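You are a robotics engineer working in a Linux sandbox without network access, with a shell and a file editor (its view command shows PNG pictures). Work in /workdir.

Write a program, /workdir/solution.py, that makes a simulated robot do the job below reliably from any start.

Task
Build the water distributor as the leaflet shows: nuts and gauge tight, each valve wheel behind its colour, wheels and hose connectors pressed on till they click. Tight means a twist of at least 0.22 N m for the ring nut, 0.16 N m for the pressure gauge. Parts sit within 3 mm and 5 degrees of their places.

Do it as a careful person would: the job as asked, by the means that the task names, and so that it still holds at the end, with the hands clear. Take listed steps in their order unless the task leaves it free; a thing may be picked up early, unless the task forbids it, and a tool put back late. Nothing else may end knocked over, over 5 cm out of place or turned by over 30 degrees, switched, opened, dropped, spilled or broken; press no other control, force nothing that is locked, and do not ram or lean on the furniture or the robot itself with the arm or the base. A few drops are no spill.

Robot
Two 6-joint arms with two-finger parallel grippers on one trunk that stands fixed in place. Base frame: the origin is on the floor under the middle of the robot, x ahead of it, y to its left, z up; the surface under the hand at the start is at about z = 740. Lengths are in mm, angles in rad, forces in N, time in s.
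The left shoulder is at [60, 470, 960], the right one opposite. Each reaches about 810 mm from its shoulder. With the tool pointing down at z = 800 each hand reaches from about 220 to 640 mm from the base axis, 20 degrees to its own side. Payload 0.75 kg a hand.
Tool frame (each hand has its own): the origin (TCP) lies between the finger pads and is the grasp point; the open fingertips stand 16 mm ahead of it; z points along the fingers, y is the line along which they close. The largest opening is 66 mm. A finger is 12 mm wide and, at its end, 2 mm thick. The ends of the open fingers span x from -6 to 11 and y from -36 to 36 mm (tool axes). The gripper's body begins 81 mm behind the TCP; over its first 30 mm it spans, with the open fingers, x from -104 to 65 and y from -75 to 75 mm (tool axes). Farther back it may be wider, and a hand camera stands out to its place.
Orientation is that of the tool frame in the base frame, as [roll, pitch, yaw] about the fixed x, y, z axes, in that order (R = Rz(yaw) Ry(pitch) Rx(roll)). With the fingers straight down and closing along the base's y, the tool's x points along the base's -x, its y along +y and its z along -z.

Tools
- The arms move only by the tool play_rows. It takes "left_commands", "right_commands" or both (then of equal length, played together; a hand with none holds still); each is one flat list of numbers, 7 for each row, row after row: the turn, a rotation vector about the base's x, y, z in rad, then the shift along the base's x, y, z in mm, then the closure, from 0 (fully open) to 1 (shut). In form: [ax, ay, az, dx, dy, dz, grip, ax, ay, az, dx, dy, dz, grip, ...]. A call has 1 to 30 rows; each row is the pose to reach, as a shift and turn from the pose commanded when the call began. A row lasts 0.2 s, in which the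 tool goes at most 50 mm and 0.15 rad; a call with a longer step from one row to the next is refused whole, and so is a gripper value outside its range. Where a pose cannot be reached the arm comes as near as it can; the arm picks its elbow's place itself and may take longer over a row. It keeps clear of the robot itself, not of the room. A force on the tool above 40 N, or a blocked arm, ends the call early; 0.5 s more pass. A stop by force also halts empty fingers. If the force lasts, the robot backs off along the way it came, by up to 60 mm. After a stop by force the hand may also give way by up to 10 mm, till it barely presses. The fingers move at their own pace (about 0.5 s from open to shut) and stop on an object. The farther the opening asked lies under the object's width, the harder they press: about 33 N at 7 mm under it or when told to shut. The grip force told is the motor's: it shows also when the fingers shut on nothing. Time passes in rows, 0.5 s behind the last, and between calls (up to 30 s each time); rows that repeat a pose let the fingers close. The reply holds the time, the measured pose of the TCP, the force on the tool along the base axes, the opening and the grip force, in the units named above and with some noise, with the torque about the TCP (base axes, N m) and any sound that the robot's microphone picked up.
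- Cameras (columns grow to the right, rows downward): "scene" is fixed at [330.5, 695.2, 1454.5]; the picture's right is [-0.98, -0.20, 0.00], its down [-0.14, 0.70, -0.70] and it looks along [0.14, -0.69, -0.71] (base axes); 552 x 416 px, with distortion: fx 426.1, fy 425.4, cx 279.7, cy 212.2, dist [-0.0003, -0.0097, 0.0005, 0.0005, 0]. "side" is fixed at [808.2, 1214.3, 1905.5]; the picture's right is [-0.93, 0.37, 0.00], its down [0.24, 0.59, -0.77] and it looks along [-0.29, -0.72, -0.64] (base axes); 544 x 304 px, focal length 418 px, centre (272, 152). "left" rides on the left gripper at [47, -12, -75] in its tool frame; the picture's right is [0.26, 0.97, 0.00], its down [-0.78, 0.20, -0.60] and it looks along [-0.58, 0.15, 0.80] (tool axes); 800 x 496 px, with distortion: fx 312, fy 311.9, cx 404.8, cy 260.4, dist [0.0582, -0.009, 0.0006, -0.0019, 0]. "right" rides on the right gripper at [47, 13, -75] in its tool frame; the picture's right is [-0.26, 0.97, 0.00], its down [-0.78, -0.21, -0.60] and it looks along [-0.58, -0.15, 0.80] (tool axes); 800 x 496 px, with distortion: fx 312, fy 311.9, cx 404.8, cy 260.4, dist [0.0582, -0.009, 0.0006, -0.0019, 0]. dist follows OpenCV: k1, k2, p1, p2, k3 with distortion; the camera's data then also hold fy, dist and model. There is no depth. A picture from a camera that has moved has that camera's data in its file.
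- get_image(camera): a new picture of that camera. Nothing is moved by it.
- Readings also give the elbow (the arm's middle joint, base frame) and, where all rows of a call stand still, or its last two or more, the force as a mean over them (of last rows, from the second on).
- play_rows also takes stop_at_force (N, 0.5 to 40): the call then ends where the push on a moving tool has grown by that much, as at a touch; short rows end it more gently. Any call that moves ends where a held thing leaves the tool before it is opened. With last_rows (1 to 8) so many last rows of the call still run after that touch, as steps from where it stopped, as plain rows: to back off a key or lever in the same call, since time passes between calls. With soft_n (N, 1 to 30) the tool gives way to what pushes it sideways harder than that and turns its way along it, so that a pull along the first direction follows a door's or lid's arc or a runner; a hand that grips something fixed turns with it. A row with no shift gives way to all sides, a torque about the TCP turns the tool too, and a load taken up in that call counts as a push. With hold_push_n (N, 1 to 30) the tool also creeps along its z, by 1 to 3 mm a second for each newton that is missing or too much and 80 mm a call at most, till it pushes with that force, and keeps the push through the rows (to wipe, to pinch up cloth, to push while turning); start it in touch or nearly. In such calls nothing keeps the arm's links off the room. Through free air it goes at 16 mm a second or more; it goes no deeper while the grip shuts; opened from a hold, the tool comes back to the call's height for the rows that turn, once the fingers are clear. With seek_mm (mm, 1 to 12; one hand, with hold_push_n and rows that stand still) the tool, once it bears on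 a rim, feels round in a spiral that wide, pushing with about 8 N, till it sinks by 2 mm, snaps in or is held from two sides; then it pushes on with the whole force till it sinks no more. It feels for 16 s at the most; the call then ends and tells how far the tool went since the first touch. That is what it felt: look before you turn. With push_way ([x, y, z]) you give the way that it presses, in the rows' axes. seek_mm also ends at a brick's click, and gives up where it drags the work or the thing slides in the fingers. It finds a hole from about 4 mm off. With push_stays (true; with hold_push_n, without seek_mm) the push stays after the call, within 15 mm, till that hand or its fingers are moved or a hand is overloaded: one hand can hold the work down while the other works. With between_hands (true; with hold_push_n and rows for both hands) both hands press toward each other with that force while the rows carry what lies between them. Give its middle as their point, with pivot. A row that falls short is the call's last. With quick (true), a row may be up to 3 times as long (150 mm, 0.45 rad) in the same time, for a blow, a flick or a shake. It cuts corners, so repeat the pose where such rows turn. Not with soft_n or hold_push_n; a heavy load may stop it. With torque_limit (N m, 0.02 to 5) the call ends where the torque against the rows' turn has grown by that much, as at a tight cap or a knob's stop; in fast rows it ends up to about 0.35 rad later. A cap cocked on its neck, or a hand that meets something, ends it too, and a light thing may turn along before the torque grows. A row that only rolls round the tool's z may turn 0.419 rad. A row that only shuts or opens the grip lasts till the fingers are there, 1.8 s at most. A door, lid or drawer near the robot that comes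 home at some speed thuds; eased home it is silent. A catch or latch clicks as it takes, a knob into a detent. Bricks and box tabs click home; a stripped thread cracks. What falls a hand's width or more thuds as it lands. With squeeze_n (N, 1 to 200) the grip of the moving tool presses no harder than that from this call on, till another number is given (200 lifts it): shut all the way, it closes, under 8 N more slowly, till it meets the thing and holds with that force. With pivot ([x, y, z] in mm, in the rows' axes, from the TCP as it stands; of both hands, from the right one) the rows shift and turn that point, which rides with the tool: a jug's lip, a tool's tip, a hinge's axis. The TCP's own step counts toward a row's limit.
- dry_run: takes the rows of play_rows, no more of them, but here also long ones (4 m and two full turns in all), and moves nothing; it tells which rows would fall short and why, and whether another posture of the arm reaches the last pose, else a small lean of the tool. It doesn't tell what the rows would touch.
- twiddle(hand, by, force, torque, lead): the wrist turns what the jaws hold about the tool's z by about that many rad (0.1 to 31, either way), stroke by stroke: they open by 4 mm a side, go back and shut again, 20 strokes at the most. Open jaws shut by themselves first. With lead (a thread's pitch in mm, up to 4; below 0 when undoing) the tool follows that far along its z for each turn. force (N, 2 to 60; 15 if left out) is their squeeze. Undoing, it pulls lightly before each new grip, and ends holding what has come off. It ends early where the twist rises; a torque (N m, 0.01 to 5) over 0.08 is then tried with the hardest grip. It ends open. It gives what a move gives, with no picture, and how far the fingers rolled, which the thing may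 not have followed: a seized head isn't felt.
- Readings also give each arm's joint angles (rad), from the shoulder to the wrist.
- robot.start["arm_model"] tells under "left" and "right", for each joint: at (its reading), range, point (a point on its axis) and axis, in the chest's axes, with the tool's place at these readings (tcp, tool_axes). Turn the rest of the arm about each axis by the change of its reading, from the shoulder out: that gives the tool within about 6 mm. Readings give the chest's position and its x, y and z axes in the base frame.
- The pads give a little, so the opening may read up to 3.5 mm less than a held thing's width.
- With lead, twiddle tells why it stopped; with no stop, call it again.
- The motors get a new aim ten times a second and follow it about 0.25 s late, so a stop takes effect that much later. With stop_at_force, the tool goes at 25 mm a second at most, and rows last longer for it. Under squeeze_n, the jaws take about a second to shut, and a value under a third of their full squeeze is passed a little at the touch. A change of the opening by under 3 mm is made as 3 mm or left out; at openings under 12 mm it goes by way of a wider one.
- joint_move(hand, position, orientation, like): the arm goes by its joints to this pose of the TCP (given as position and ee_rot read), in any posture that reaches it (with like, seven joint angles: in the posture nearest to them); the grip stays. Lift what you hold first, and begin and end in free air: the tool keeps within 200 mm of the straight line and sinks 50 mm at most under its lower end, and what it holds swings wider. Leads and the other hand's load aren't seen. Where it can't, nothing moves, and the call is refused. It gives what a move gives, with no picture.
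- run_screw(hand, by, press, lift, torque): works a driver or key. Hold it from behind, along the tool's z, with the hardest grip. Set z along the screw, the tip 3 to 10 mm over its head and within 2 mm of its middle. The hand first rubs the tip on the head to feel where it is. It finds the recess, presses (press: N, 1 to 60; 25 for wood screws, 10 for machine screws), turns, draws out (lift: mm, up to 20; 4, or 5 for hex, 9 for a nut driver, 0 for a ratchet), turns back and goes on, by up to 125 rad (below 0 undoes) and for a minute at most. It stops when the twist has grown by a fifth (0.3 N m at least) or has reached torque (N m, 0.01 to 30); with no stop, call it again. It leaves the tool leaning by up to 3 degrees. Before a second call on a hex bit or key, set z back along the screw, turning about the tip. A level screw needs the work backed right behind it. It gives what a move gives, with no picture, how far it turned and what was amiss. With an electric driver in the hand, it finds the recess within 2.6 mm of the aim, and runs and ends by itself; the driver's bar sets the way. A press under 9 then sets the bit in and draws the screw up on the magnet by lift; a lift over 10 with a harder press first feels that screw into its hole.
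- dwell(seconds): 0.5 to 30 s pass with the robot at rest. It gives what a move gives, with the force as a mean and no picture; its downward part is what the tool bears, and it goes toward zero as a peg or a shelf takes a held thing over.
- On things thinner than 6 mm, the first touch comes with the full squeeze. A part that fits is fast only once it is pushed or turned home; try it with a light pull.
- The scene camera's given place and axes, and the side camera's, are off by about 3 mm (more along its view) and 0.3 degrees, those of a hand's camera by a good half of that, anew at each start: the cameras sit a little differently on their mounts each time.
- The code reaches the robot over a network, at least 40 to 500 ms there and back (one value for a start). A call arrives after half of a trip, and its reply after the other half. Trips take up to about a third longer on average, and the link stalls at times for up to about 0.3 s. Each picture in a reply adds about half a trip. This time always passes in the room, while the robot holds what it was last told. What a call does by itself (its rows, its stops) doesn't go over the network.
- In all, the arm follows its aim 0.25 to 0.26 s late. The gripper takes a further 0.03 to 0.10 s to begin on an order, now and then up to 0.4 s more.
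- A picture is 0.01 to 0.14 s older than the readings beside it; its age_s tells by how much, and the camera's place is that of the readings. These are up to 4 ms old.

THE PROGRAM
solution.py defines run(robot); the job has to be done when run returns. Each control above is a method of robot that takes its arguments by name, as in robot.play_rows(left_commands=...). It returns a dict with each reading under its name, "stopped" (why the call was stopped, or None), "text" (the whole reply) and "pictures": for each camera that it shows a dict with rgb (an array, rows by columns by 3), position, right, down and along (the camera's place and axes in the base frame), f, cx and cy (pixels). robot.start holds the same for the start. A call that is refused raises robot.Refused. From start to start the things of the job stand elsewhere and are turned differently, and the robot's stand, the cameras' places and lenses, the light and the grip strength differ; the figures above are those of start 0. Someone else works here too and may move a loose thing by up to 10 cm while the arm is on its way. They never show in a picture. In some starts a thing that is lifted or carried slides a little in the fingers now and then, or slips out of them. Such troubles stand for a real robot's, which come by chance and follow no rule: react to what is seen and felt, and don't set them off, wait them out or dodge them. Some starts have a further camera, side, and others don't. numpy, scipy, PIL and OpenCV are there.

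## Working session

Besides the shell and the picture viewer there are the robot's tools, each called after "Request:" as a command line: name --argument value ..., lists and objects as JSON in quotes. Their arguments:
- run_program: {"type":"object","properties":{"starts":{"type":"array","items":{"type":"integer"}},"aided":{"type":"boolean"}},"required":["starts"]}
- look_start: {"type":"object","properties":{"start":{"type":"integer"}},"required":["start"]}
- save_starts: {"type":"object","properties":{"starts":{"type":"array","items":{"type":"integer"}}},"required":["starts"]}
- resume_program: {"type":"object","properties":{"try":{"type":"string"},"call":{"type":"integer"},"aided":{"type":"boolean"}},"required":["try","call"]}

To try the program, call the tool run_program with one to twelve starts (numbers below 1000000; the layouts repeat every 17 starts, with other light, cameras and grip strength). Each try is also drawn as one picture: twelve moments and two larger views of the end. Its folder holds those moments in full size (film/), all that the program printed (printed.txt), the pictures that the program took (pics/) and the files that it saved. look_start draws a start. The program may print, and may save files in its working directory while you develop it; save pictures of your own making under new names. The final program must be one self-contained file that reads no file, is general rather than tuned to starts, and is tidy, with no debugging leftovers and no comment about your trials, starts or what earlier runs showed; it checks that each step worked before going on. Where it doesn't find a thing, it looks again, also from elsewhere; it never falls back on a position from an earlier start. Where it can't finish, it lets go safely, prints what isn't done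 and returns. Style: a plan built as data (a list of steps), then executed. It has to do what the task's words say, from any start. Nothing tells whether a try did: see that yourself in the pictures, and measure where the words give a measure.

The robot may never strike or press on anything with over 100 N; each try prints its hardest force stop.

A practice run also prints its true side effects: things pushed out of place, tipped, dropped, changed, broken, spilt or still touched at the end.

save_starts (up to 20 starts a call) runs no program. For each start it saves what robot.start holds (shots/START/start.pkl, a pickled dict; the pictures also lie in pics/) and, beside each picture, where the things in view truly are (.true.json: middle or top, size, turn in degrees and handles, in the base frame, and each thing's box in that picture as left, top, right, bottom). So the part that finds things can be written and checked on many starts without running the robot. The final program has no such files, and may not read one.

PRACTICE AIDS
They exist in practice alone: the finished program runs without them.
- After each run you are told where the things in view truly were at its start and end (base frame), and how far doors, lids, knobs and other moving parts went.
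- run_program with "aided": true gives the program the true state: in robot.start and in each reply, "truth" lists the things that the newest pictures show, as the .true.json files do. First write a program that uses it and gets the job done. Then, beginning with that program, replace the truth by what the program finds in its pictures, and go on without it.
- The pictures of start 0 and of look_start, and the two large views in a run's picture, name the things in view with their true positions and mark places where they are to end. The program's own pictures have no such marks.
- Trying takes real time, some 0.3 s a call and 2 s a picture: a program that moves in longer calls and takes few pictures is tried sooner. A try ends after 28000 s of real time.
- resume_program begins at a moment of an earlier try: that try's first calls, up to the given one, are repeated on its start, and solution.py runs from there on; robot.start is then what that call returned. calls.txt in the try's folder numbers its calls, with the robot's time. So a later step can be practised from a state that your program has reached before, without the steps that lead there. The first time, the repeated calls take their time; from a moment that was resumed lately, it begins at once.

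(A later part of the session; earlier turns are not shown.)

```bash
cd /workdir; wc -l src/*.py; cat src/00_head.py src/10_arm.py
```

```text
   67 src/00_head.py
  197 src/10_arm.py
  199 src/15_shapes.py
  213 src/20_view.py
   70 src/30_fit.py
  199 src/35_find.py
   92 src/40_room.py
  107 src/45_route.py
  165 src/50_bench.py
  196 src/60_hands.py
   86 src/65_drag.py
  241 src/70_build.py
   31 src/80_plan.py
 1863 total
"""Builds the water distributor with two soft six-joint arms and their hand cameras."""
import functools
import itertools
from dataclasses import dataclass, field

import cv2
import numpy as np
from scipy import ndimage, sparse
from scipy.spatial import ConvexHull
from scipy.spatial.transform import Rotation

X, Y, Z = np.eye(3)
DOWN = np.diag([-1.0, 1.0, -1.0])
TABLE = 740.0
rad = np.radians


class Trouble(Exception):
    """A step did not work out."""


def unit(v):
    v = np.asarray(v, float)
    return v / np.maximum(np.linalg.norm(v, axis=-1, keepdims=True), 1e-12)


def norm(v):
    return float(np.linalg.norm(v))


def dot(a, b):
    return (a * b).sum(-1)


def turn(w):
    """Rotation matrix of a rotation vector."""
    return cv2.Rodrigues(np.asarray(w, float))[0]


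def turn_of(R):
    """Rotation vector of a rotation matrix."""
    return Rotation.from_matrix(R).as_rotvec()


def align(a, b):
    """The least rotation that takes direction a to direction b."""
    a, b = unit(a), unit(b)
    axis = np.cross(a, b)
    if norm(axis) < 1e-9:
        return np.eye(3) if a @ b > 0 else turn(np.pi * unit(np.cross(a, Y if abs(a[1]) < 0.9 else X)))
    return turn(unit(axis) * np.arctan2(norm(axis), a @ b))


def angle(a, b):
    """Angle between two directions, in degrees."""
    return float(np.degrees(np.arccos(np.clip(unit(a) @ unit(b), -1, 1))))


def tool(heading, lean=0.0):
    """Tool axes with the fingers down, leaning by `lean` degrees toward `heading`. Takes arrays too."""
    heading, lean = np.broadcast_arrays(rad(heading), rad(lean))
    ahead = np.stack([np.cos(heading), np.sin(heading), 0 * lean], -1)
    z = np.sin(lean)[..., None] * ahead - np.cos(lean)[..., None] * Z
    y = np.cross(Z, ahead)
    return np.stack([np.cross(y, z), y, z], -1)


# ---------------------------------------------------------------- the arms

JOINTS = [0, 1, 3, 4, 5, 6]
OPENING = 66.0
STIFFNESS = np.array([95.0, 215.0, 270.0, 52.0, 70.0, 25.0])


class Arm:
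    """One arm: kinematics, calibration, and moves that allow for the slack that friction gives each joint."""

    def __init__(self, robot, side, state):
        model = robot.start["arm_model"][side]
        points = np.array(model["point"])[JOINTS]
        at = np.array(model["at"])[JOINTS]
        self.robot, self.side, self.state = robot, side, state
        self.shoulder = points[1] + np.round(robot.start["chest position"])
        self.upper = norm(points[2] - points[1])
        self.fore = norm(points[4] - points[2])
        self.hand = norm(np.array(model["tcp"]) - points[4])
        elbow = points[2] - points[1]
        heading = at[0] * model["axis"][0][2]
        self.crook = np.arctan2(elbow @ [np.cos(heading), np.sin(heading), 0], elbow[2]) - at[1]
        self.signs = np.where([1, 0, 0, 1, 0, 1], np.sign(model["axis"][0][2]), 1.0)
        self.limits = np.array(model["range"])[JOINTS]
        self.offsets = np.zeros(6)
        self.mount = np.zeros(6)
        self.stand = np.zeros(3), np.eye(3)
        self.tint = np.array([190.0, 180.0, 160.0])
        self.trim, self.run = np.zeros(6), np.zeros(6)
        self.aim = self.motors() + self.give(self.motors())[0]
        self.closure = 0.0
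        self.hold = None
        self.parked = False
        self.clicked = False

    def chain(self, q):
        """Tool place and axes, and each joint's point and axis, as the robot reckons them from the angles q."""
        q = q * self.signs
        out = np.array([np.cos(q[0]), np.sin(q[0]), 0.0])
        across = np.array([-out[1], out[0], 0.0])
        elbow = self.shoulder + self.upper * (np.sin(q[1] + self.crook) * out + np.cos(q[1] + self.crook) * Z)
        fore = np.sin(q[1] + q[2]) * out + np.cos(q[1] + q[2]) * Z
        wrist = elbow + self.fore * fore
        hinge = turn(fore * q[3]) @ across
        z = turn(hinge * q[4]) @ fore
        y = turn(z * q[5]) @ hinge
        R = np.stack([np.cross(y, z), y, z], 1)
        points = np.array([self.shoulder, self.shoulder, elbow, wrist, wrist, wrist])
        axes = np.array([Z, across, across, fore, hinge, z]) * self.signs[:, None]
        return wrist + self.hand * z, R, points, axes

    def place(self, q):
        """Where the tool truly is at the motor angles q."""
        (p, R), (shift, tilt) = self.chain(q + self.offsets)[:2], self.stand
        return tilt @ p + shift, tilt @ R

    def wrist(self, p, R):
        """Where the wrist is at true poses, seen from the shoulder."""
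        return (p - self.hand * R[..., 2] - self.stand[0]) @ self.stand[1] - self.shoulder

    def angles(self, p, R):
        """Motor angles for true poses; beyond reach, those of the stretched arm."""
        y, z = R[..., 1] @ self.stand[1], R[..., 2] @ self.stand[1]
        dx, dy, dz = np.moveaxis(self.wrist(p, R), -1, 0)
        heading, r = np.arctan2(dy, dx), np.hypot(dx, dy)
        span = np.clip(np.hypot(r, dz), 50, self.upper + self.fore - 0.01)
        a = np.arctan2(r, dz) - np.arccos((self.upper ** 2 + span ** 2 - self.fore ** 2) / (2 * self.upper * span))
        b = np.arctan2(r - self.upper * np.sin(a), dz - self.upper * np.cos(a))
        across = np.stack([-np.sin(heading), np.cos(heading), 0 * r], -1)
        fore = np.stack([np.sin(b) * np.cos(heading), np.sin(b) * np.sin(heading), np.cos(b)], -1)
        up = np.cross(fore, across)
        twist = np.arctan2(dot(z, across), -dot(z, up))
        hinge = np.cos(twist)[..., None] * across + np.sin(twist)[..., None] * up
        roll = np.arctan2(dot(np.cross(hinge, y), z), dot(hinge, y))
        bend = np.arccos(np.clip(dot(z, fore), -1, 1))
        return np.stack([heading, a - self.crook, b - a + self.crook, twist, bend, roll], -1) * self.signs - self.offsets

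    def strain(self, p, R):
        """0 for easy poses, rising to 1 at the edge of the reach, of a joint's range, or of the wrist's dead centre."""
        q, stretch = self.angles(p, R), np.linalg.norm(self.wrist(p, R), axis=-1)
        room = np.minimum(q - self.limits[:, 0], self.limits[:, 1] - q)[..., [0, 1, 3, 4, 5]].min(-1)
        spare = self.upper + self.fore - stretch
        return np.max([(65 - spare) / 58, (300 - stretch) / 70, (0.4 - room) / 0.27, (0.6 - q[..., 4]) / 0.32,
                       (np.abs(q[..., 3]) - 1.5) / 0.6, 0 * spare], 0)

    def read(self, name):
        return np.array(self.state[f"{self.side}_{name}"], float)

    def motors(self):
        """Motor angles: the joint readings, refined by the steadier reading of the tool's pose."""
        q = self.read("joint angles")[JOINTS]
        p, R, points, axes = self.chain(q)
        told = Rotation.from_euler("xyz", self.read("ee_rot")).as_matrix()
        J = np.vstack([np.cross(axes, p - points).T / 0.1, axes.T / 0.001, np.eye(6) / 0.001])
        e = np.r_[(self.read("position") - p) / 0.1, turn_of(told @ R.T) / 0.001, np.zeros(6)]
        return q + np.linalg.lstsq(J, e, rcond=None)[0]

    def pose(self):
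        return self.place(self.motors())

    @property
    def width(self):
        return float(self.read("width"))

    def call(self, name, **arguments):
        reply = getattr(self.robot, name)(**arguments)
        self.state.update(reply)
        self.clicked |= any(line.startswith("heard") and ("snap" in line or "click" in line) for line in reply["text"].splitlines())
        if "commanded pose is now the measured one" in reply["text"]:
            self.aim = self.motors()
        return reply

    def give(self, q, force=(0, 0, 0), twist=(0, 0, 0)):
        """How far the soft joints yield to the arm's weight and a push of the tool, and how far friction lets them lag."""
        p, _, points, axes = self.chain(q)
        torque = axes @ twist
        for place, load, joints in ((points[2], 5 * Z, 2), (points[3], 4 * Z, 3), (p, 3.5 * Z + force, 6)):
            torque[:joints] += (np.cross(axes, place - points) @ load)[:joints] / 1000
        reach = np.hypot(*(points[3] - self.shoulder)[:2])
        return torque / STIFFNESS + self.trim, rad([0.25, 0.0018 * reach - 0.15, 0.33, 0.08, 0.07, 0.2])

    def play(self, poses, force=(0, 0, 0), twist=(0, 0, 0), closures=None, rest=1, **options):
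        """Run through true poses. Each joint's aim allows for its sag, its friction and the wanted push."""
        q, lead, self.run = self.motors(), np.zeros(6), np.zeros(6)
        forces, aims = np.broadcast_to(force, (len(poses), 3)), []
        last = self.aim
        for i, (p, R) in enumerate(poses):
            goal = self.angles(p, R)
            bend, slack = self.give(goal, forces[i], twist)
            moving = np.abs(goal - q) > rad([0.06, 0.08, 0.12, 0.05, 0.05, 0.3])
            lead = np.where(moving, np.sign(goal - q) * slack, lead)
            self.run = self.run * (self.run * lead > 0) + moving * (goal - q)
            q = np.where(moving, goal, q)
            aim = q + bend + lead
            (p0, R0), (p1, R1) = self.chain(last)[:2], self.chain(aim)[:2]
            n = int(max(norm(p1 - p0) / 44, norm(turn_of(R1 @ R0.T)) / 0.135)) + 1
            n += n > 1 and int(np.abs(aim - last).max() / 0.2)
            aims += [(last + (aim - last) * (k + 1) / n, self.closure if closures is None else closures[i]) for k in range(n)]
            last = aim
        while aims:
            batch, aims = aims[:28], aims[28:]
            p0, R0 = self.chain(self.aim)[:2]
            rows = []
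            for self.aim, self.closure in batch + batch[-1:] * rest:
                p1, R1 = self.chain(self.aim)[:2]
                rows += [*turn_of(R1 @ R0.T), *(p1 - p0), self.closure]
            reply = self.call("play_rows", **{f"{self.side}_commands": [float(v) for v in rows]}, **options)
            if reply["stopped"]:
                break
        return reply

    def hang(self, run=0.0):
        """The tool touches nothing, so sag and friction bound its aim; closely so for joints that have just run far one way."""
        q = self.motors()
        bend, slack = self.give(q)
        way = np.sign(run) * (np.abs(run) > 4 * slack)
        self.aim = q + bend + slack * (way + np.clip((self.aim - q - bend) / slack - way, np.abs(way) * 0.9 - 1.15, 1.15 - np.abs(way) * 0.9))

    def learn(self, miss):
        """Allow from now on for a miss that the tool made hereabouts."""
        p, R = self.pose()
        self.trim = self.trim + self.angles(p - np.clip(miss, -4, 4), R) - self.angles(p, R)

    def arc(self, *stops):
        """Poses along the way that turns all joints evenly from here through these motor angles, easing in and out."""
        q, way = self.motors(), []
        for goal in stops:
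            n = int(norm((goal - q) * [14, 14, 9, 9, 9, 9])) * 3 + 3
            way += [self.place(q + (goal - q) * (i + 1) / n) for i in range(n)]
            q = goal
        kept = [self.pose()]
        for i, (p, R) in enumerate(way):
            pace = min(1.0, 0.25 * min(len(kept), 1 + (len(way) - 1 - i) / 4))
            if max(norm(p - kept[-1][0]) / 30, norm(turn_of(R @ kept[-1][1].T)) / 0.095) > pace or i == len(way) - 1:
                kept.append((p, R))
        return kept[1:]

    def follow(self, poses, **options):
        reply = self.play(poses, **options)
        self.hang(self.run * (not reply["stopped"]))
        return reply

    def settle(self, p, R, within=1.8):
        """Aim again, till the fingertips rest over their place."""
        for _ in range(4):
            p1, R1 = self.pose()
            miss = p1 + 10 * R1[:, 2] - p - 10 * R[:, 2]
            if norm(miss * [1, 1, 0.7]) < within:
                break
            self.follow([(p, R)])

    def fingers(self, width, **options):
        """Open or shut the fingers without moving the arm."""
        self.closure = float(np.clip(1 - width / OPENING, 0, 1))
        return self.call("play_rows", **{f"{self.side}_commands": [0, 0, 0, 0, 0, 0, self.closure] * 3}, **options)
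```

```bash
cd /workdir; cat src/15_shapes.py src/20_view.py src/30_fit.py
```

```text
# ---------------------------------------------------------------- shapes of things

TOP, BRASS, GREEN, BLACK, WHITE, RED, BLUE, YELLOW, STEEL, WOOD, OTHER, HIDDEN = range(12)
COLOURS = {"red": RED, "blue": BLUE, "yellow": YELLOW, "white": WHITE}


class Lathe:
    """A turned solid. Each row of the profile is a radius, a height and the stuff that leads up to it."""

    def __init__(self, profile, at=(0, 0, 0), axis=Z):
        profile = np.array(profile, float)
        self.r, self.z, self.stuff = profile[:, 0], profile[:, 1], profile[1:, 2].astype(int)
        self.at, self.R = np.array(at, float), align(Z, axis)
        self.middle = self.at + self.R[:, 2] * (self.z.min() + self.z.max()) / 2
        self.size = np.hypot(self.r.max(), np.ptp(self.z) / 2)
        self.flat = np.abs(np.diff(self.z)) < 1e-6
        self.slope = np.diff(self.r) / np.where(self.flat, 1e9, np.diff(self.z))

    def hit(self, origin, rays):
        o, d = (origin - self.at) @ self.R, (rays @ self.R)[:, None, :]
        r0, r1, z0, z1 = self.r[:-1], self.r[1:], self.z[:-1], self.z[1:]
        level = r0 + self.slope * (o[2] - z0)
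        a = d[..., 0] ** 2 + d[..., 1] ** 2 - (self.slope * d[..., 2]) ** 2
        b = o[0] * d[..., 0] + o[1] * d[..., 1] - level * self.slope * d[..., 2]
        with np.errstate(all="ignore"):
            root = np.sqrt(b * b - a * (o[0] ** 2 + o[1] ** 2 - level ** 2))
            far = np.full(a.shape, np.inf)
            for t in ((-b + root) / a, (-b - root) / a):
                z = o[2] + t * d[..., 2]
                far = np.where(((z - z0) * (z - z1) <= 0) & (t > 0) & (t < far), t, far)
            t = (z0 - o[2]) / d[..., 2]
            r = np.hypot(o[0] + t * d[..., 0], o[1] + t * d[..., 1])
            far = np.where(self.flat, np.where(((r - r0) * (r - r1) <= 0) & (t > 0), t, np.inf), far)
        return far.min(1), self.stuff[far.argmin(1)]

    def edges(self, eye, gap):
        """Points and tangents of the rims and of the outline as seen from `eye`."""
        eye = (eye - self.at) @ self.R
        points, tangents = [], []
        for r, z in zip(self.r, self.z):
            a = np.linspace(0, 2 * np.pi, int(2 * np.pi * r / gap), endpoint=False)
            points.append(np.c_[r * np.cos(a), r * np.sin(a), np.full_like(a, z)])
            tangents.append(np.c_[-np.sin(a), np.cos(a), 0 * a])
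        for i in np.flatnonzero(~self.flat):
            share = (self.r[i] + self.slope[i] * (eye[2] - self.z[i])) / max(np.hypot(*eye[:2]), 1e-6)
            n = int(abs(self.z[i + 1] - self.z[i]) / gap)
            if abs(share) < 1 and n:
                for a in np.arctan2(eye[1], eye[0]) + np.array([1, -1]) * np.arccos(share):
                    ends = np.c_[self.r[i:i + 2] * np.cos(a), self.r[i:i + 2] * np.sin(a), self.z[i:i + 2]]
                    points.append(ends[0] + ((np.arange(n) + 0.5) / n)[:, None] * (ends[1] - ends[0]))
                    tangents.append(np.tile(unit(ends[1] - ends[0]), (n, 1)))
        return np.vstack(points) @ self.R.T + self.at, np.vstack(tangents) @ self.R.T

    def distance(self, points):
        """Roughly how far points are from the solid."""
        p = (points - self.at) @ self.R
        r, z = np.hypot(p[:, 0], p[:, 1])[:, None], p[:, 2:]
        beside = r - np.maximum(self.r[:-1], self.r[1:])
        beyond = np.abs(z - (self.z[:-1] + self.z[1:]) / 2) - np.abs(np.diff(self.z)) / 2
        return (np.hypot(np.maximum(beside, 0), np.maximum(beyond, 0)) + np.minimum(np.maximum(beside, beyond), 0)).min(1)


class Block:
    """A box. One with rounded edges lends no edges to a fit."""

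    def __init__(self, x, y, z, stuff, sharp=True):
        self.low, self.high = np.array([x, y, z], float).T
        self.stuff, self.sharp = stuff, sharp
        self.middle, self.size = (self.low + self.high) / 2, norm(self.high - self.low) / 2

    def hit(self, origin, rays):
        rays = np.where(np.abs(rays) < 1e-9, 1e-9, rays)
        a, b = (self.low - origin) / rays, (self.high - origin) / rays
        enter, leave = np.minimum(a, b).max(1), np.maximum(a, b).min(1)
        return np.where((enter <= leave) & (enter > 0), enter, np.inf), np.full(len(rays), self.stuff)

    def edges(self, eye, gap):
        points, tangents = [np.zeros((0, 3))], [np.zeros((0, 3))]
        span = self.high - self.low
        for k, corner in itertools.product(range(3), itertools.product((0, 1), repeat=3)):
            n = int(span[k] / gap / 2)
            if self.sharp and n and corner[k] == 0 and (corner[2] or span[2] > 1):
                shares = (np.arange(n) + 0.5) / n
                points.append(self.low + span * corner + shares[:, None] * span * np.eye(3)[k])
                tangents.append(np.tile(np.eye(3)[k], (n, 1)))
        return np.vstack(points), np.vstack(tangents)

    def distance(self, points):
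        out = np.abs(points - self.middle) - (self.high - self.low) / 2
        return np.linalg.norm(np.maximum(out, 0), axis=1) + np.minimum(out.max(1), 0)


def wheel_shape(stuff):
    return [Lathe([(0, 10, 0), (6.5, 10, stuff), (6.5, 0, stuff), (16, 0, stuff), (16.8, 1.2, stuff), (16.8, 13, stuff), (13.8, 17.4, stuff),
                   (0, 17.4, stuff)])]


SHAPES = {
    "insert": [Lathe([(0, 0, 0), (7, 0, WHITE), (8, 1.3, WHITE), (8, 8.4, WHITE), (8.2, 9.6, BLACK), (8, 14.9, WHITE), (11.8, 14.9, BRASS),
                      (11.8, 17.8, BRASS), (6.9, 17.8, BRASS), (6.9, 32, BRASS), (5.9, 32, BRASS), (5.9, 40.4, BRASS), (4.8, 42, BRASS),
                      (0, 42, BRASS)])],
    "nut": [Lathe([(7.8, 12, 0), (13.5, 12, BLACK), (13.5, 0, BLACK), (17.1, 0, BLACK), (17.85, 1.2, BLACK), (17.85, 13, BLACK),
                   (16.5, 15, BLACK), (7.8, 15, BLACK), (7.8, 12, BLACK)])],
    "gauge": [Lathe([(0, 8, 0), (5.5, 8, BRASS), (5.5, 0, BRASS), (12.9, 0, BRASS), (12.9, 12.2, BRASS), (20.3, 12.2, BLACK), (21.1, 13, BLACK),
                     (21.1, 28.3, BLACK), (18.7, 30.2, BLACK), (0, 30.2, WHITE)])],
    "connector": [Lathe([(0, 20, 0), (8.5, 20, BLACK), (8.5, 0, BLACK), (11, 0, BLACK), (14.6, 0, GREEN), (15.8, 1.5, GREEN), (15.8, 24, GREEN),
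                         (13.6, 26.2, GREEN), (13.9, 39.8, BLACK), (10.8, 45, BLACK), (6.5, 45, BLACK), (6.5, 30, BLACK), (0, 30, BLACK)])],
    "rack": [Block((-90, 90), (-20, 20), (0, 22), WOOD)],
    **{f"{name} wheel": wheel_shape(stuff) for name, stuff in COLOURS.items()},
}

OUTLETS = [-68.0, -2.0, 64.0, 130.0]
SOCKETS = [np.array([u, 34.2, 54.0]) for u in OUTLETS]
NIPPLES = [np.array([u, -20.7, 52.0]) for u in OUTLETS]
STUD = np.array([-134.0, 34.2, 46.0])


def distributor_shape(tags):
    solids = [Block((-172, 176.5), (-61.5, 61.5), (0, 8), STEEL), Block((-158, 160), (16.5, 52), (8, 39.5), GREEN, False),
              Block((-164.3, -97.7), (-44.7, -14.4), (8, 8.2), WHITE),
              Lathe([(11.6, 0, 0), (11.6, 5.7, BRASS), (14.1, 5.7, BRASS), (14.1, 21.2, BRASS), (0, 21.2, BRASS)], (-158, 34.2, 22.5), -X),
              Lathe([(6, -7, 0), (6, -1, BRASS), (5.2, 0, BRASS), (0, 0, BRASS)], STUD)]
    for u, socket, nipple, tag in zip(OUTLETS, SOCKETS, NIPPLES, tags):
        solids += [Lathe([(13, -14.5, 0), (13, -1, BRASS), (12, 0, BRASS), (9.2, 0, BRASS), (9.2, -16, BRASS), (0, -16, BRASS)], socket),
                   Lathe([(13.6, -44, 0), (13.6, -23.5, GREEN), (12, -22, GREEN), (7.5, -22, GREEN), (7.5, -8, BRASS), (7.9, -6, BLACK),
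                          (7.5, -2, BRASS), (6, 0, BRASS), (4.5, 0, BRASS), (0, 0, BLACK)], nipple),
                   Block((u - 9, u + 9), (-15, 18), (8, 26), GREEN, False), Block((u - 22, u + 22), (-58.6, -39.6), (8, 8.2), tag)]
    return solids


@dataclass(eq=False)
class Thing:
    """Something on the table: its solids, and the place and axes of its own frame."""
    kind: str
    p: np.ndarray
    R: np.ndarray
    solids: list = None
    seat: tuple = None
    done: bool = False
    notes: dict = field(default_factory=dict)

    def __post_init__(self):
        self.solids = self.solids or SHAPES[self.kind]

    def at(self, point):
        return self.p + self.R @ point

    @property
    def axis(self):
        return self.R[:, 2]

    @property
    def middle(self):
        return self.at(self.solids[0].middle)

    @property
    def lowest(self):
        """Height of a turned part's lowest point."""
        return self.p[2] + (self.solids[0].z * self.axis[2] - self.solids[0].r * np.hypot(*self.axis[:2])).min()

    def distance(self, points):
        local = (points - self.p) @ self.R
        return np.min([solid.distance(local) for solid in self.solids], 0)


def cast(things, origin, rays):
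    """For each ray: how far it goes, the stuff that it meets, and the index of that thing (-1: the table)."""
    far = np.where(rays[:, 2] < -0.02, (TABLE - origin[2]) / np.minimum(rays[:, 2], -0.02), 1e4)
    stuff, index = np.where(far < 1e4, TOP, OTHER), np.full(len(rays), -1)
    for i, thing in enumerate(things):
        o, d = (origin - thing.p) @ thing.R, rays @ thing.R
        for solid in thing.solids:
            to = solid.middle - o
            near = np.flatnonzero(to @ to - np.maximum(d @ to, 0) ** 2 < solid.size ** 2)
            if len(near):
                t, s = solid.hit(o, d[near])
                nearer = t < far[near]
                near = near[nearer]
                far[near], stuff[near], index[near] = t[nearer], s[nearer], i
    return far, stuff, index


BLADE = np.array([[8, 0, 16], [-3, 0, 16], [8, 1.5, 16], [-3, 1.5, 16], [19, 4, -32], [19, 21, -32],
                  [-30, 8, -68], [-30, 27, -68], [33, 8, -68]], float)
KNUCKLE = np.array([[16.3 + 13 * np.cos(a), y, -53 + 13 * np.sin(a)] for a in rad([-90, -30, 0, 30, 60, 90, 150]) for y in (10, 24)])


def finger_hulls(width):
    """Corners of the convex pieces of both fingers, in the tool's frame."""
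    return [(hull + [0, width / 2, 0]) * [1, side, 1] for hull in (BLADE, KNUCKLE) for side in (1, -1)]


def with_edges(corners, n):
    """The corners of a convex piece and points on all lines between them."""
    i, j = np.triu_indices(len(corners), 1)
    shares = np.linspace(0, 1, n)[:, None, None]
    return (corners[i] * shares + corners[j] * (1 - shares)).reshape(-1, 3)


# ---------------------------------------------------------------- pictures and calibration


LOOKS = {TOP: [0.0, 0.0, 1.0, 0.012, 0.012, 0.26], BRASS: [0.145, 0.2, 0.6, 0.05, 0.045, 0.33], GREEN: [-0.15, 0.125, 0.3, 0.06, 0.045, 0.18],
         BLACK: [0.0, -0.035, 0.14, 0.02, 0.025, 0.14], WHITE: [-0.016, -0.03, 1.4, 0.012, 0.013, 0.2], RED: [0.53, 0.01, 0.85, 0.09, 0.025, 0.22],
         BLUE: [-0.1, -0.31, 0.9, 0.025, 0.07, 0.27], YELLOW: [0.05, 0.3, 1.15, 0.03, 0.025, 0.17], STEEL: [-0.02, -0.042, 0.7, 0.013, 0.014, 0.25],
         WOOD: [0.065, 0.095, 1.0, 0.02, 0.025, 0.25], OTHER: [0.12, 0.02, 0.5, 0.06, 0.03, 0.3]}


def stuff_of(colours):
    """The likeliest stuff for colours that are given as shares of the table's. LOOKS: redness, yellowness, lightness, their spreads."""
    r, g, b = np.moveaxis(colours.astype(np.float32), -1, 0)
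    light, total = np.maximum(np.maximum(r, g), b), r + g + b + 0.25
    traits = (r - g) / total, (g - b) / total + 0.025 * (light - 1), light
    odds = [np.prod(look[3:]) * (1 + sum(((t - m) / s) ** 2 for t, m, s in zip(traits, look, look[3:])) / 5) ** 4 for look in LOOKS.values()]
    return np.array(list(LOOKS), np.uint8)[np.argmin(odds, 0)]


class View:
    """A hand camera's picture, with the camera's true place."""

    def __init__(self, arm, picture):
        self.arm, self.rgb, self.width = arm, picture["rgb"], arm.width
        self.K = np.array([[picture["f"], 0, picture["cx"]], [0, picture.get("fy", picture["f"]), picture["cy"]], [0, 0, 1.0]])
        self.dist = np.array(picture.get("dist", np.zeros(5)), float)
        self.q = arm.motors()
        p, R = arm.chain(self.q)[:2]
        axes = Rotation.from_matrix(np.array([picture[k] for k in ("right", "down", "along")]).T).as_matrix()
        self.seat = R.T @ (picture["position"] - p), R.T @ axes
        self.locate()
        self.free = self.clear(4)

    def locate(self):
        arm = self.arm
        self.p, self.tool = arm.place(self.q)
        self.C = self.p + self.tool @ (self.seat[0] + arm.mount[3:])
        self.R = self.tool @ turn(arm.mount[:3]) @ self.seat[1]

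    def stuff(self):
        """What each pixel shows, at half size."""
        return stuff_of(cv2.GaussianBlur(self.rgb, (0, 0), 0.9)[::2, ::2] / self.arm.tint)

    def stuff_at(self, points):
        """What the picture shows at these points; HIDDEN where it does not show them."""
        u, v = np.moveaxis(np.round(self.project(points)).astype(int), -1, 0)
        height, width = self.free.shape
        inside = (u > 3) & (v > 3) & (u < width - 4) & (v < height - 4)
        u, v = u * inside, v * inside
        return np.where(inside & self.free[v, u], self.stuff[v // 2, u // 2], HIDDEN)

    def project(self, points):
        """Pixels of points; those behind the camera or far outside its field land off the picture."""
        c = (points - self.C) @ self.R
        depth = np.maximum(c[..., 2], 1e-3)
        x, y = np.clip(c[..., 0] / depth, -9, 9), np.clip(c[..., 1] / depth, -9, 9)
        k1, k2, p1, p2 = self.dist[:4]
        r = np.minimum(x * x + y * y, 3.0)
        gain = 1 + k1 * r + k2 * r * r
        u = x * gain + 2 * p1 * x * y + p2 * (r + 2 * x * x)
        v = y * gain + p1 * (r + 2 * y * y) + 2 * p2 * x * y
        pixels = np.stack([u * self.K[0, 0] + self.K[0, 2], v * self.K[1, 1] + self.K[1, 2]], -1)
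        return np.where(c[..., 2:] > 5, pixels, -1e4)

    def flat(self, pixels):
        """Pixels as undistorted coordinates at unit depth."""
        return cv2.undistortPoints(np.asarray(pixels, float).reshape(-1, 1, 2), self.K, self.dist)[:, 0]

    def rays(self, pixels):
        flat = self.flat(pixels)
        return unit(np.c_[flat, np.ones(len(flat))] @ self.R.T)

    def shows(self, points):
        return self.stuff_at(points) != HIDDEN

    def clear(self, margin):
        """Mask of the pixels that are that many pixels clear of the hand's own fingers."""
        mask = np.ones(self.rgb.shape[:2], np.uint8)
        for hull in finger_hulls(self.width):
            pixels = self.project(self.p + with_edges(hull, 5) @ self.tool.T)
            cv2.fillConvexPoly(mask, cv2.convexHull(pixels[pixels[:, 0] > -9000].astype(np.int32)), 0)
        return cv2.erode(mask, cv2.getStructuringElement(cv2.MORPH_ELLIPSE, (2 * margin + 1,) * 2)) > 0


def skew(v):
    return np.cross(v[..., None, :], -np.eye(3))


def feature_pairs(views):
    """Features of each view, and the matches between views that fit one rigid scene."""
    sift = cv2.SIFT_create(1500, contrastThreshold=0.015)
    spots, marks = [], []
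    for view in views:
        grey = (255 * (cv2.cvtColor(view.rgb, cv2.COLOR_RGB2GRAY) / 255) ** 0.7).astype(np.uint8)
        keys, d = sift.detectAndCompute(grey, view.clear(6).astype(np.uint8))
        spots.append(view.flat(np.array([k.pt for k in keys]) - 0.25) if keys else np.zeros((0, 2)))
        marks.append(np.sqrt(d / d.sum(1, keepdims=True)) if keys else np.zeros((0, 128), np.float32))
    pairs = {}
    for i, j in itertools.combinations(range(len(views)), 2):
        if views[i].R[:, 2] @ views[j].R[:, 2] < 0.5 or min(len(spots[i]), len(spots[j])) < 20:
            continue
        like = marks[i] @ marks[j].T
        rows, best = np.arange(len(like)), like.argmax(1)
        first, mutual = like[rows, best], like.argmax(0)[best] == rows
        like[rows, best] = 0
        a = np.flatnonzero(mutual & (1 - first < 0.64 * (1 - like.max(1))))
        if len(a) >= 12:
            pairs[i, j] = a, best[a]
    return spots, pairs


def feature_tracks(views, spots, pairs, within, check):
    """Observations (view, point, place in the view) and first guesses of points seen at least thrice."""
    first = np.cumsum([0] + [len(s) for s in spots])
    owner = np.repeat(np.arange(len(views)), np.diff(first))
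    rays = np.vstack([unit(np.c_[s, np.ones(len(s))] @ v.R.T) for s, v in zip(spots, views)])
    links = [np.zeros((0, 2), int)]
    for (i, j), (a, b) in pairs.items():
        normal = unit(np.cross(views[j].C - views[i].C, rays[first[i] + a]))
        good = np.abs((normal * rays[first[j] + b]).sum(1)) < within
        a, b = a[good], b[good]
        if check and len(a) >= 15:
            good = cv2.findEssentialMat(spots[i][a], spots[j][b], np.eye(3), cv2.RANSAC, 0.999, 0.003)[1]
            if good is None:
                continue
            a, b = a[good[:, 0] > 0], b[good[:, 0] > 0]
        if len(a) >= (15 if check else 8):
            links.append(np.c_[first[i] + a, first[j] + b])
    links = np.vstack(links)
    graph = sparse.coo_matrix((np.ones(len(links)), links.T), (first[-1],) * 2)
    count, point = sparse.csgraph.connected_components(graph, directed=False)
    centres = np.array([v.C for v in views])[owner]
    across = np.eye(3) - rays[:, :, None] * rays[:, None, :]
    A, b = np.zeros((count, 3, 3)), np.zeros((count, 3))
    np.add.at(A, point, across)
    np.add.at(b, point, np.einsum("nij,nj->ni", across, centres))
    places = np.linalg.solve(A + 1e-9 * np.eye(3), b[..., None])[..., 0]
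    size = np.bincount(point)
    distinct = np.bincount(np.unique(point * len(views) + owner) // len(views))
    behind = np.bincount(point, ((places[point] - centres) * rays).sum(1) < 60)
    good = (size >= 3) & (distinct == size) & (behind == 0) & (np.linalg.eigvalsh(A)[:, 0] > 0.01)
    keep = good[point]
    return owner[keep], (np.cumsum(good) - 1)[point[keep]], np.vstack(spots)[keep], places[good]


def adjust(arms, views, tracks, scales):
    """Bundle adjustment of the joints' offsets and the cameras' seats. Returns the share of features that fit, and the good points."""
    seen, point, flat, places = tracks
    spread = np.r_[rad([2, 1, 1, 3, 3, 3]), rad([0.25] * 3), [2.5] * 3]
    stiffness = np.r_[np.tile(spread, len(arms)), np.tile(np.r_[rad([0.05] * 3), [0.25] * 3], len(views))] ** -2.0
    fixed, count = 12 * len(arms), len(seen)
    wobble = np.zeros((len(views), 6))
    for scale in scales:
        chain = np.zeros((len(views), 6, len(stiffness)))
        for i, view in enumerate(views):
            k, (points, axes) = 12 * arms.index(view.arm), view.arm.chain(view.q + view.arm.offsets)[2:]
            chain[i, :3, k:k + 6], chain[i, 3:, k:k + 6] = axes.T, np.cross(axes, view.C - points).T
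            chain[i, :3, k + 6:k + 9] = chain[i, 3:, k + 9:k + 12] = view.tool
            chain[i, :, fixed + 6 * i:fixed + 6 * i + 6] = np.eye(6)
        chain = chain.reshape(6 * len(views), -1)
        R = np.array([turn(w[:3]) @ v.R for v, w in zip(views, wobble)])[seen]
        d = places[point] - (np.array([v.C for v in views]) + wobble[:, 3:])[seen]
        c = np.einsum("nji,nj->ni", R, d)
        depth, f = np.maximum(c[:, 2:], 20), views[0].K[0, 0]
        miss = (c[:, :2] / depth - flat) * f
        error = np.linalg.norm(miss, axis=1)
        weight = (c[:, 2] > 20) / np.hypot(1, error / scale) / max(scale, 0.5)
        J = np.concatenate([np.broadcast_to(np.eye(2), (count, 2, 2)), -(c[:, :2] / depth)[..., None]], 2)
        J = J * (f * weight[:, None] / depth)[..., None] @ R.transpose(0, 2, 1)
        rows = np.arange(count + 1)
        A = sparse.bsr_matrix((np.concatenate([J @ skew(d), -J], 2), seen, rows), (2 * count, 6 * len(views))).tocsr()
        B = sparse.bsr_matrix((J, point, rows), (2 * count, 3 * len(places))).tocsr()
        own = np.tile(1e-4 * np.eye(3), (len(places), 1, 1))
        np.add.at(own, point, J.transpose(0, 2, 1) @ J)
        own = sparse.bsr_matrix((np.linalg.inv(own), np.arange(len(places)), np.arange(len(places) + 1))).tocsr()
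        r, W = (miss * weight[:, None]).ravel(), A.T @ B
        now = np.r_[np.concatenate([np.r_[arm.offsets, arm.mount] for arm in arms]), wobble.ravel()]
        H = chain.T @ (A.T @ A - W @ own @ W.T).toarray() @ chain + np.diag(stiffness)
        step = -np.linalg.solve(H, chain.T @ (A.T @ r - W @ (own @ (B.T @ r))) + stiffness * now)
        places = places - (own @ (B.T @ r + W.T @ (chain @ step))).reshape(-1, 3)
        for k, arm in enumerate(arms):
            arm.offsets, arm.mount = (now + step)[12 * k:12 * k + 12].reshape(2, 6)
        wobble = (now + step)[fixed:].reshape(-1, 6)
        for view in views:
            view.locate()
    return float(np.mean(error < 1.5)), places[np.bincount(point, error < 1.0) >= 3]


def calibrate(arms, views):
    """Find how far the true joints and cameras lie from their readings. Returns the points seen, or None if it failed."""
    spots, pairs = feature_pairs(views)
    for within, check, scales in ((0.2, True, [30] * 3 + [12] * 3 + [5] * 3 + [2] * 3), (0.02, True, [3, 3, 1, 1, 1]),
                                  (0.005, False, [1, 1, 0.6, 0.6, 0.6, 0.6])):
        tracks = feature_tracks(views, spots, pairs, within, check)
        if len(tracks[3]) < 60:
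            return None
        share, points = adjust(arms, views, tracks, scales)
    return points if share > 0.6 else None


def table_tint(views):
    """The table's colour in these pictures of one camera."""
    points = np.stack(np.broadcast_arrays(*np.mgrid[330:640:8, -400:400:8], TABLE), -1).reshape(-1, 3)
    colours = []
    for view in views:
        u, v = np.round(view.project(points)).astype(int).T
        inside = (u > 0) & (v > 0) & (u < view.rgb.shape[1]) & (v < view.rgb.shape[0])
        colours.append(view.rgb[v[inside], u[inside]][view.free[v[inside], u[inside]]])
    colours = np.vstack(colours).astype(float)
    colours = colours[colours.sum(1) > np.percentile(colours.sum(1), 25)]
    return np.median(colours / colours[:, 1:2], 0) * np.median(colours[:, 1])


# ---------------------------------------------------------------- fitting shapes to pictures


def sample(picture, pixels):
    """Smoothed colours of a picture at fractional pixels of shape (n, m, 2)."""
    pixels = np.clip(pixels, 0, np.array(picture.shape[1::-1]) - 1)
    low, high = np.maximum(pixels.min((0, 1)).astype(int) - 3, 0), pixels.max((0, 1)).astype(int) + 5
    patch = cv2.GaussianBlur(picture[low[1]:high[1], low[0]:high[0]].astype(np.float32), (0, 0), 0.7)
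    return cv2.remap(patch, (pixels - low).astype(np.float32), None, cv2.INTER_LINEAR, borderMode=cv2.BORDER_REPLICATE)


def visible_edges(view, thing, others, creases=False):
    """Points on a thing's outline (or on its creases too) that a view shows, the directions across them, and the size of a pixel there."""
    eye = (view.C - thing.p) @ thing.R
    gap = max(1.2, norm(thing.middle - view.C) / 90)
    points, tangents = (np.vstack(part) @ thing.R.T for part in zip(*(solid.edges(eye, gap) for solid in thing.solids)))
    points += thing.p
    keep = view.shows(points)
    points, across = points[keep], unit(np.cross(tangents[keep], points[keep] - view.C))
    depth = np.linalg.norm(points - view.C, axis=1)
    far, stuff, _ = cast([thing] + others, view.C, unit(np.r_[points - 0.12 * across, points + 0.12 * across] - view.C))
    far, stuff = far.reshape(2, -1), stuff.reshape(2, -1)
    keep = far.min(0) > depth - 1.5 if creases else (far.min(0) > depth - 3.5) & (stuff[0] != stuff[1])
    return points[keep], across[keep], depth[keep] / view.K[0, 0]


def edge_profiles(view, thing, others, steps):
    """The visible edges of a thing, and how strong an edge the picture shows at these steps across them."""
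    points, across, pixel = visible_edges(view, thing, others)
    if len(points) < 5:
        return None
    colours = sample(view.rgb, view.project(points[:, None] + across[:, None] * steps[:, None]))
    strength = np.linalg.norm(np.gradient(colours, steps, axis=1), axis=2) * pixel[:, None]
    strength = np.minimum(strength, 60) ** 3
    return points, across, pixel, strength / (strength.max(1, keepdims=True) + 8 ** 3)


def fit(thing, views, others, spread, frame=np.eye(3), reaches=(6, 2.5)):
    """Move a thing till its edges lie on those in the pictures. `spread`: how far it may shift and turn along the frame's axes."""
    stiffness = np.diag(np.r_[spread[:3], rad(spread[3:])] ** -2.0)
    moved = np.zeros(6)
    for reach in reaches:
        steps = np.linspace(-reach, reach, 41)
        found = [f for f in (edge_profiles(view, thing, others, steps) for view in views) if f]
        if not found:
            return 0.0
        points, across, pixel, strength = (np.concatenate(part) for part in zip(*found))
        middle = thing.middle
        J, x = np.c_[across @ frame, np.cross(points - middle, across) @ frame], np.zeros(6)
        for width in np.geomspace(reach / 2, 0.5, 14):
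            near = strength * np.exp(-0.5 * ((steps - (J @ x)[:, None]) / np.maximum(width, pixel)[:, None]) ** 2)
            weight = near.max(1) / np.maximum(pixel, 0.4) ** 2 / 4
            x = np.linalg.solve(J.T * weight @ J + stiffness, J.T * weight @ (near @ steps / (near.sum(1) + 1e-9)) - stiffness @ moved)
        moved += x
        spin = turn(frame @ x[3:])
        thing.p, thing.R = middle + spin @ (thing.p - middle) + frame @ x[:3], spin @ thing.R
    return float(np.mean(near.max(1) > 0.3))


def edge_match(view, thing, others, shifts):
    """For each of these shifts of a thing: how well the picture shows edges that run like its own."""
    points, across, pixel = visible_edges(view, thing, others, creases=True)
    if len(points) < 10:
        return np.zeros(len(shifts))
    steps = np.stack([across, np.cross(across, unit(points - view.C))], 1) * pixel[:, None, None]
    places = (points[:, None] + np.concatenate([steps, -steps], 1)).reshape(-1, 3)
    colours = np.sqrt(sample(view.rgb, view.project(places + shifts[:, None]))).reshape(len(shifts), -1, 2, 2, 3)
    change = np.linalg.norm(colours[:, :, 0] - colours[:, :, 1], axis=-1)
    sharp = np.maximum(change[..., 0] - change[..., 1], 0)
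    return (sharp / (sharp + 1.5)).mean(1)
```

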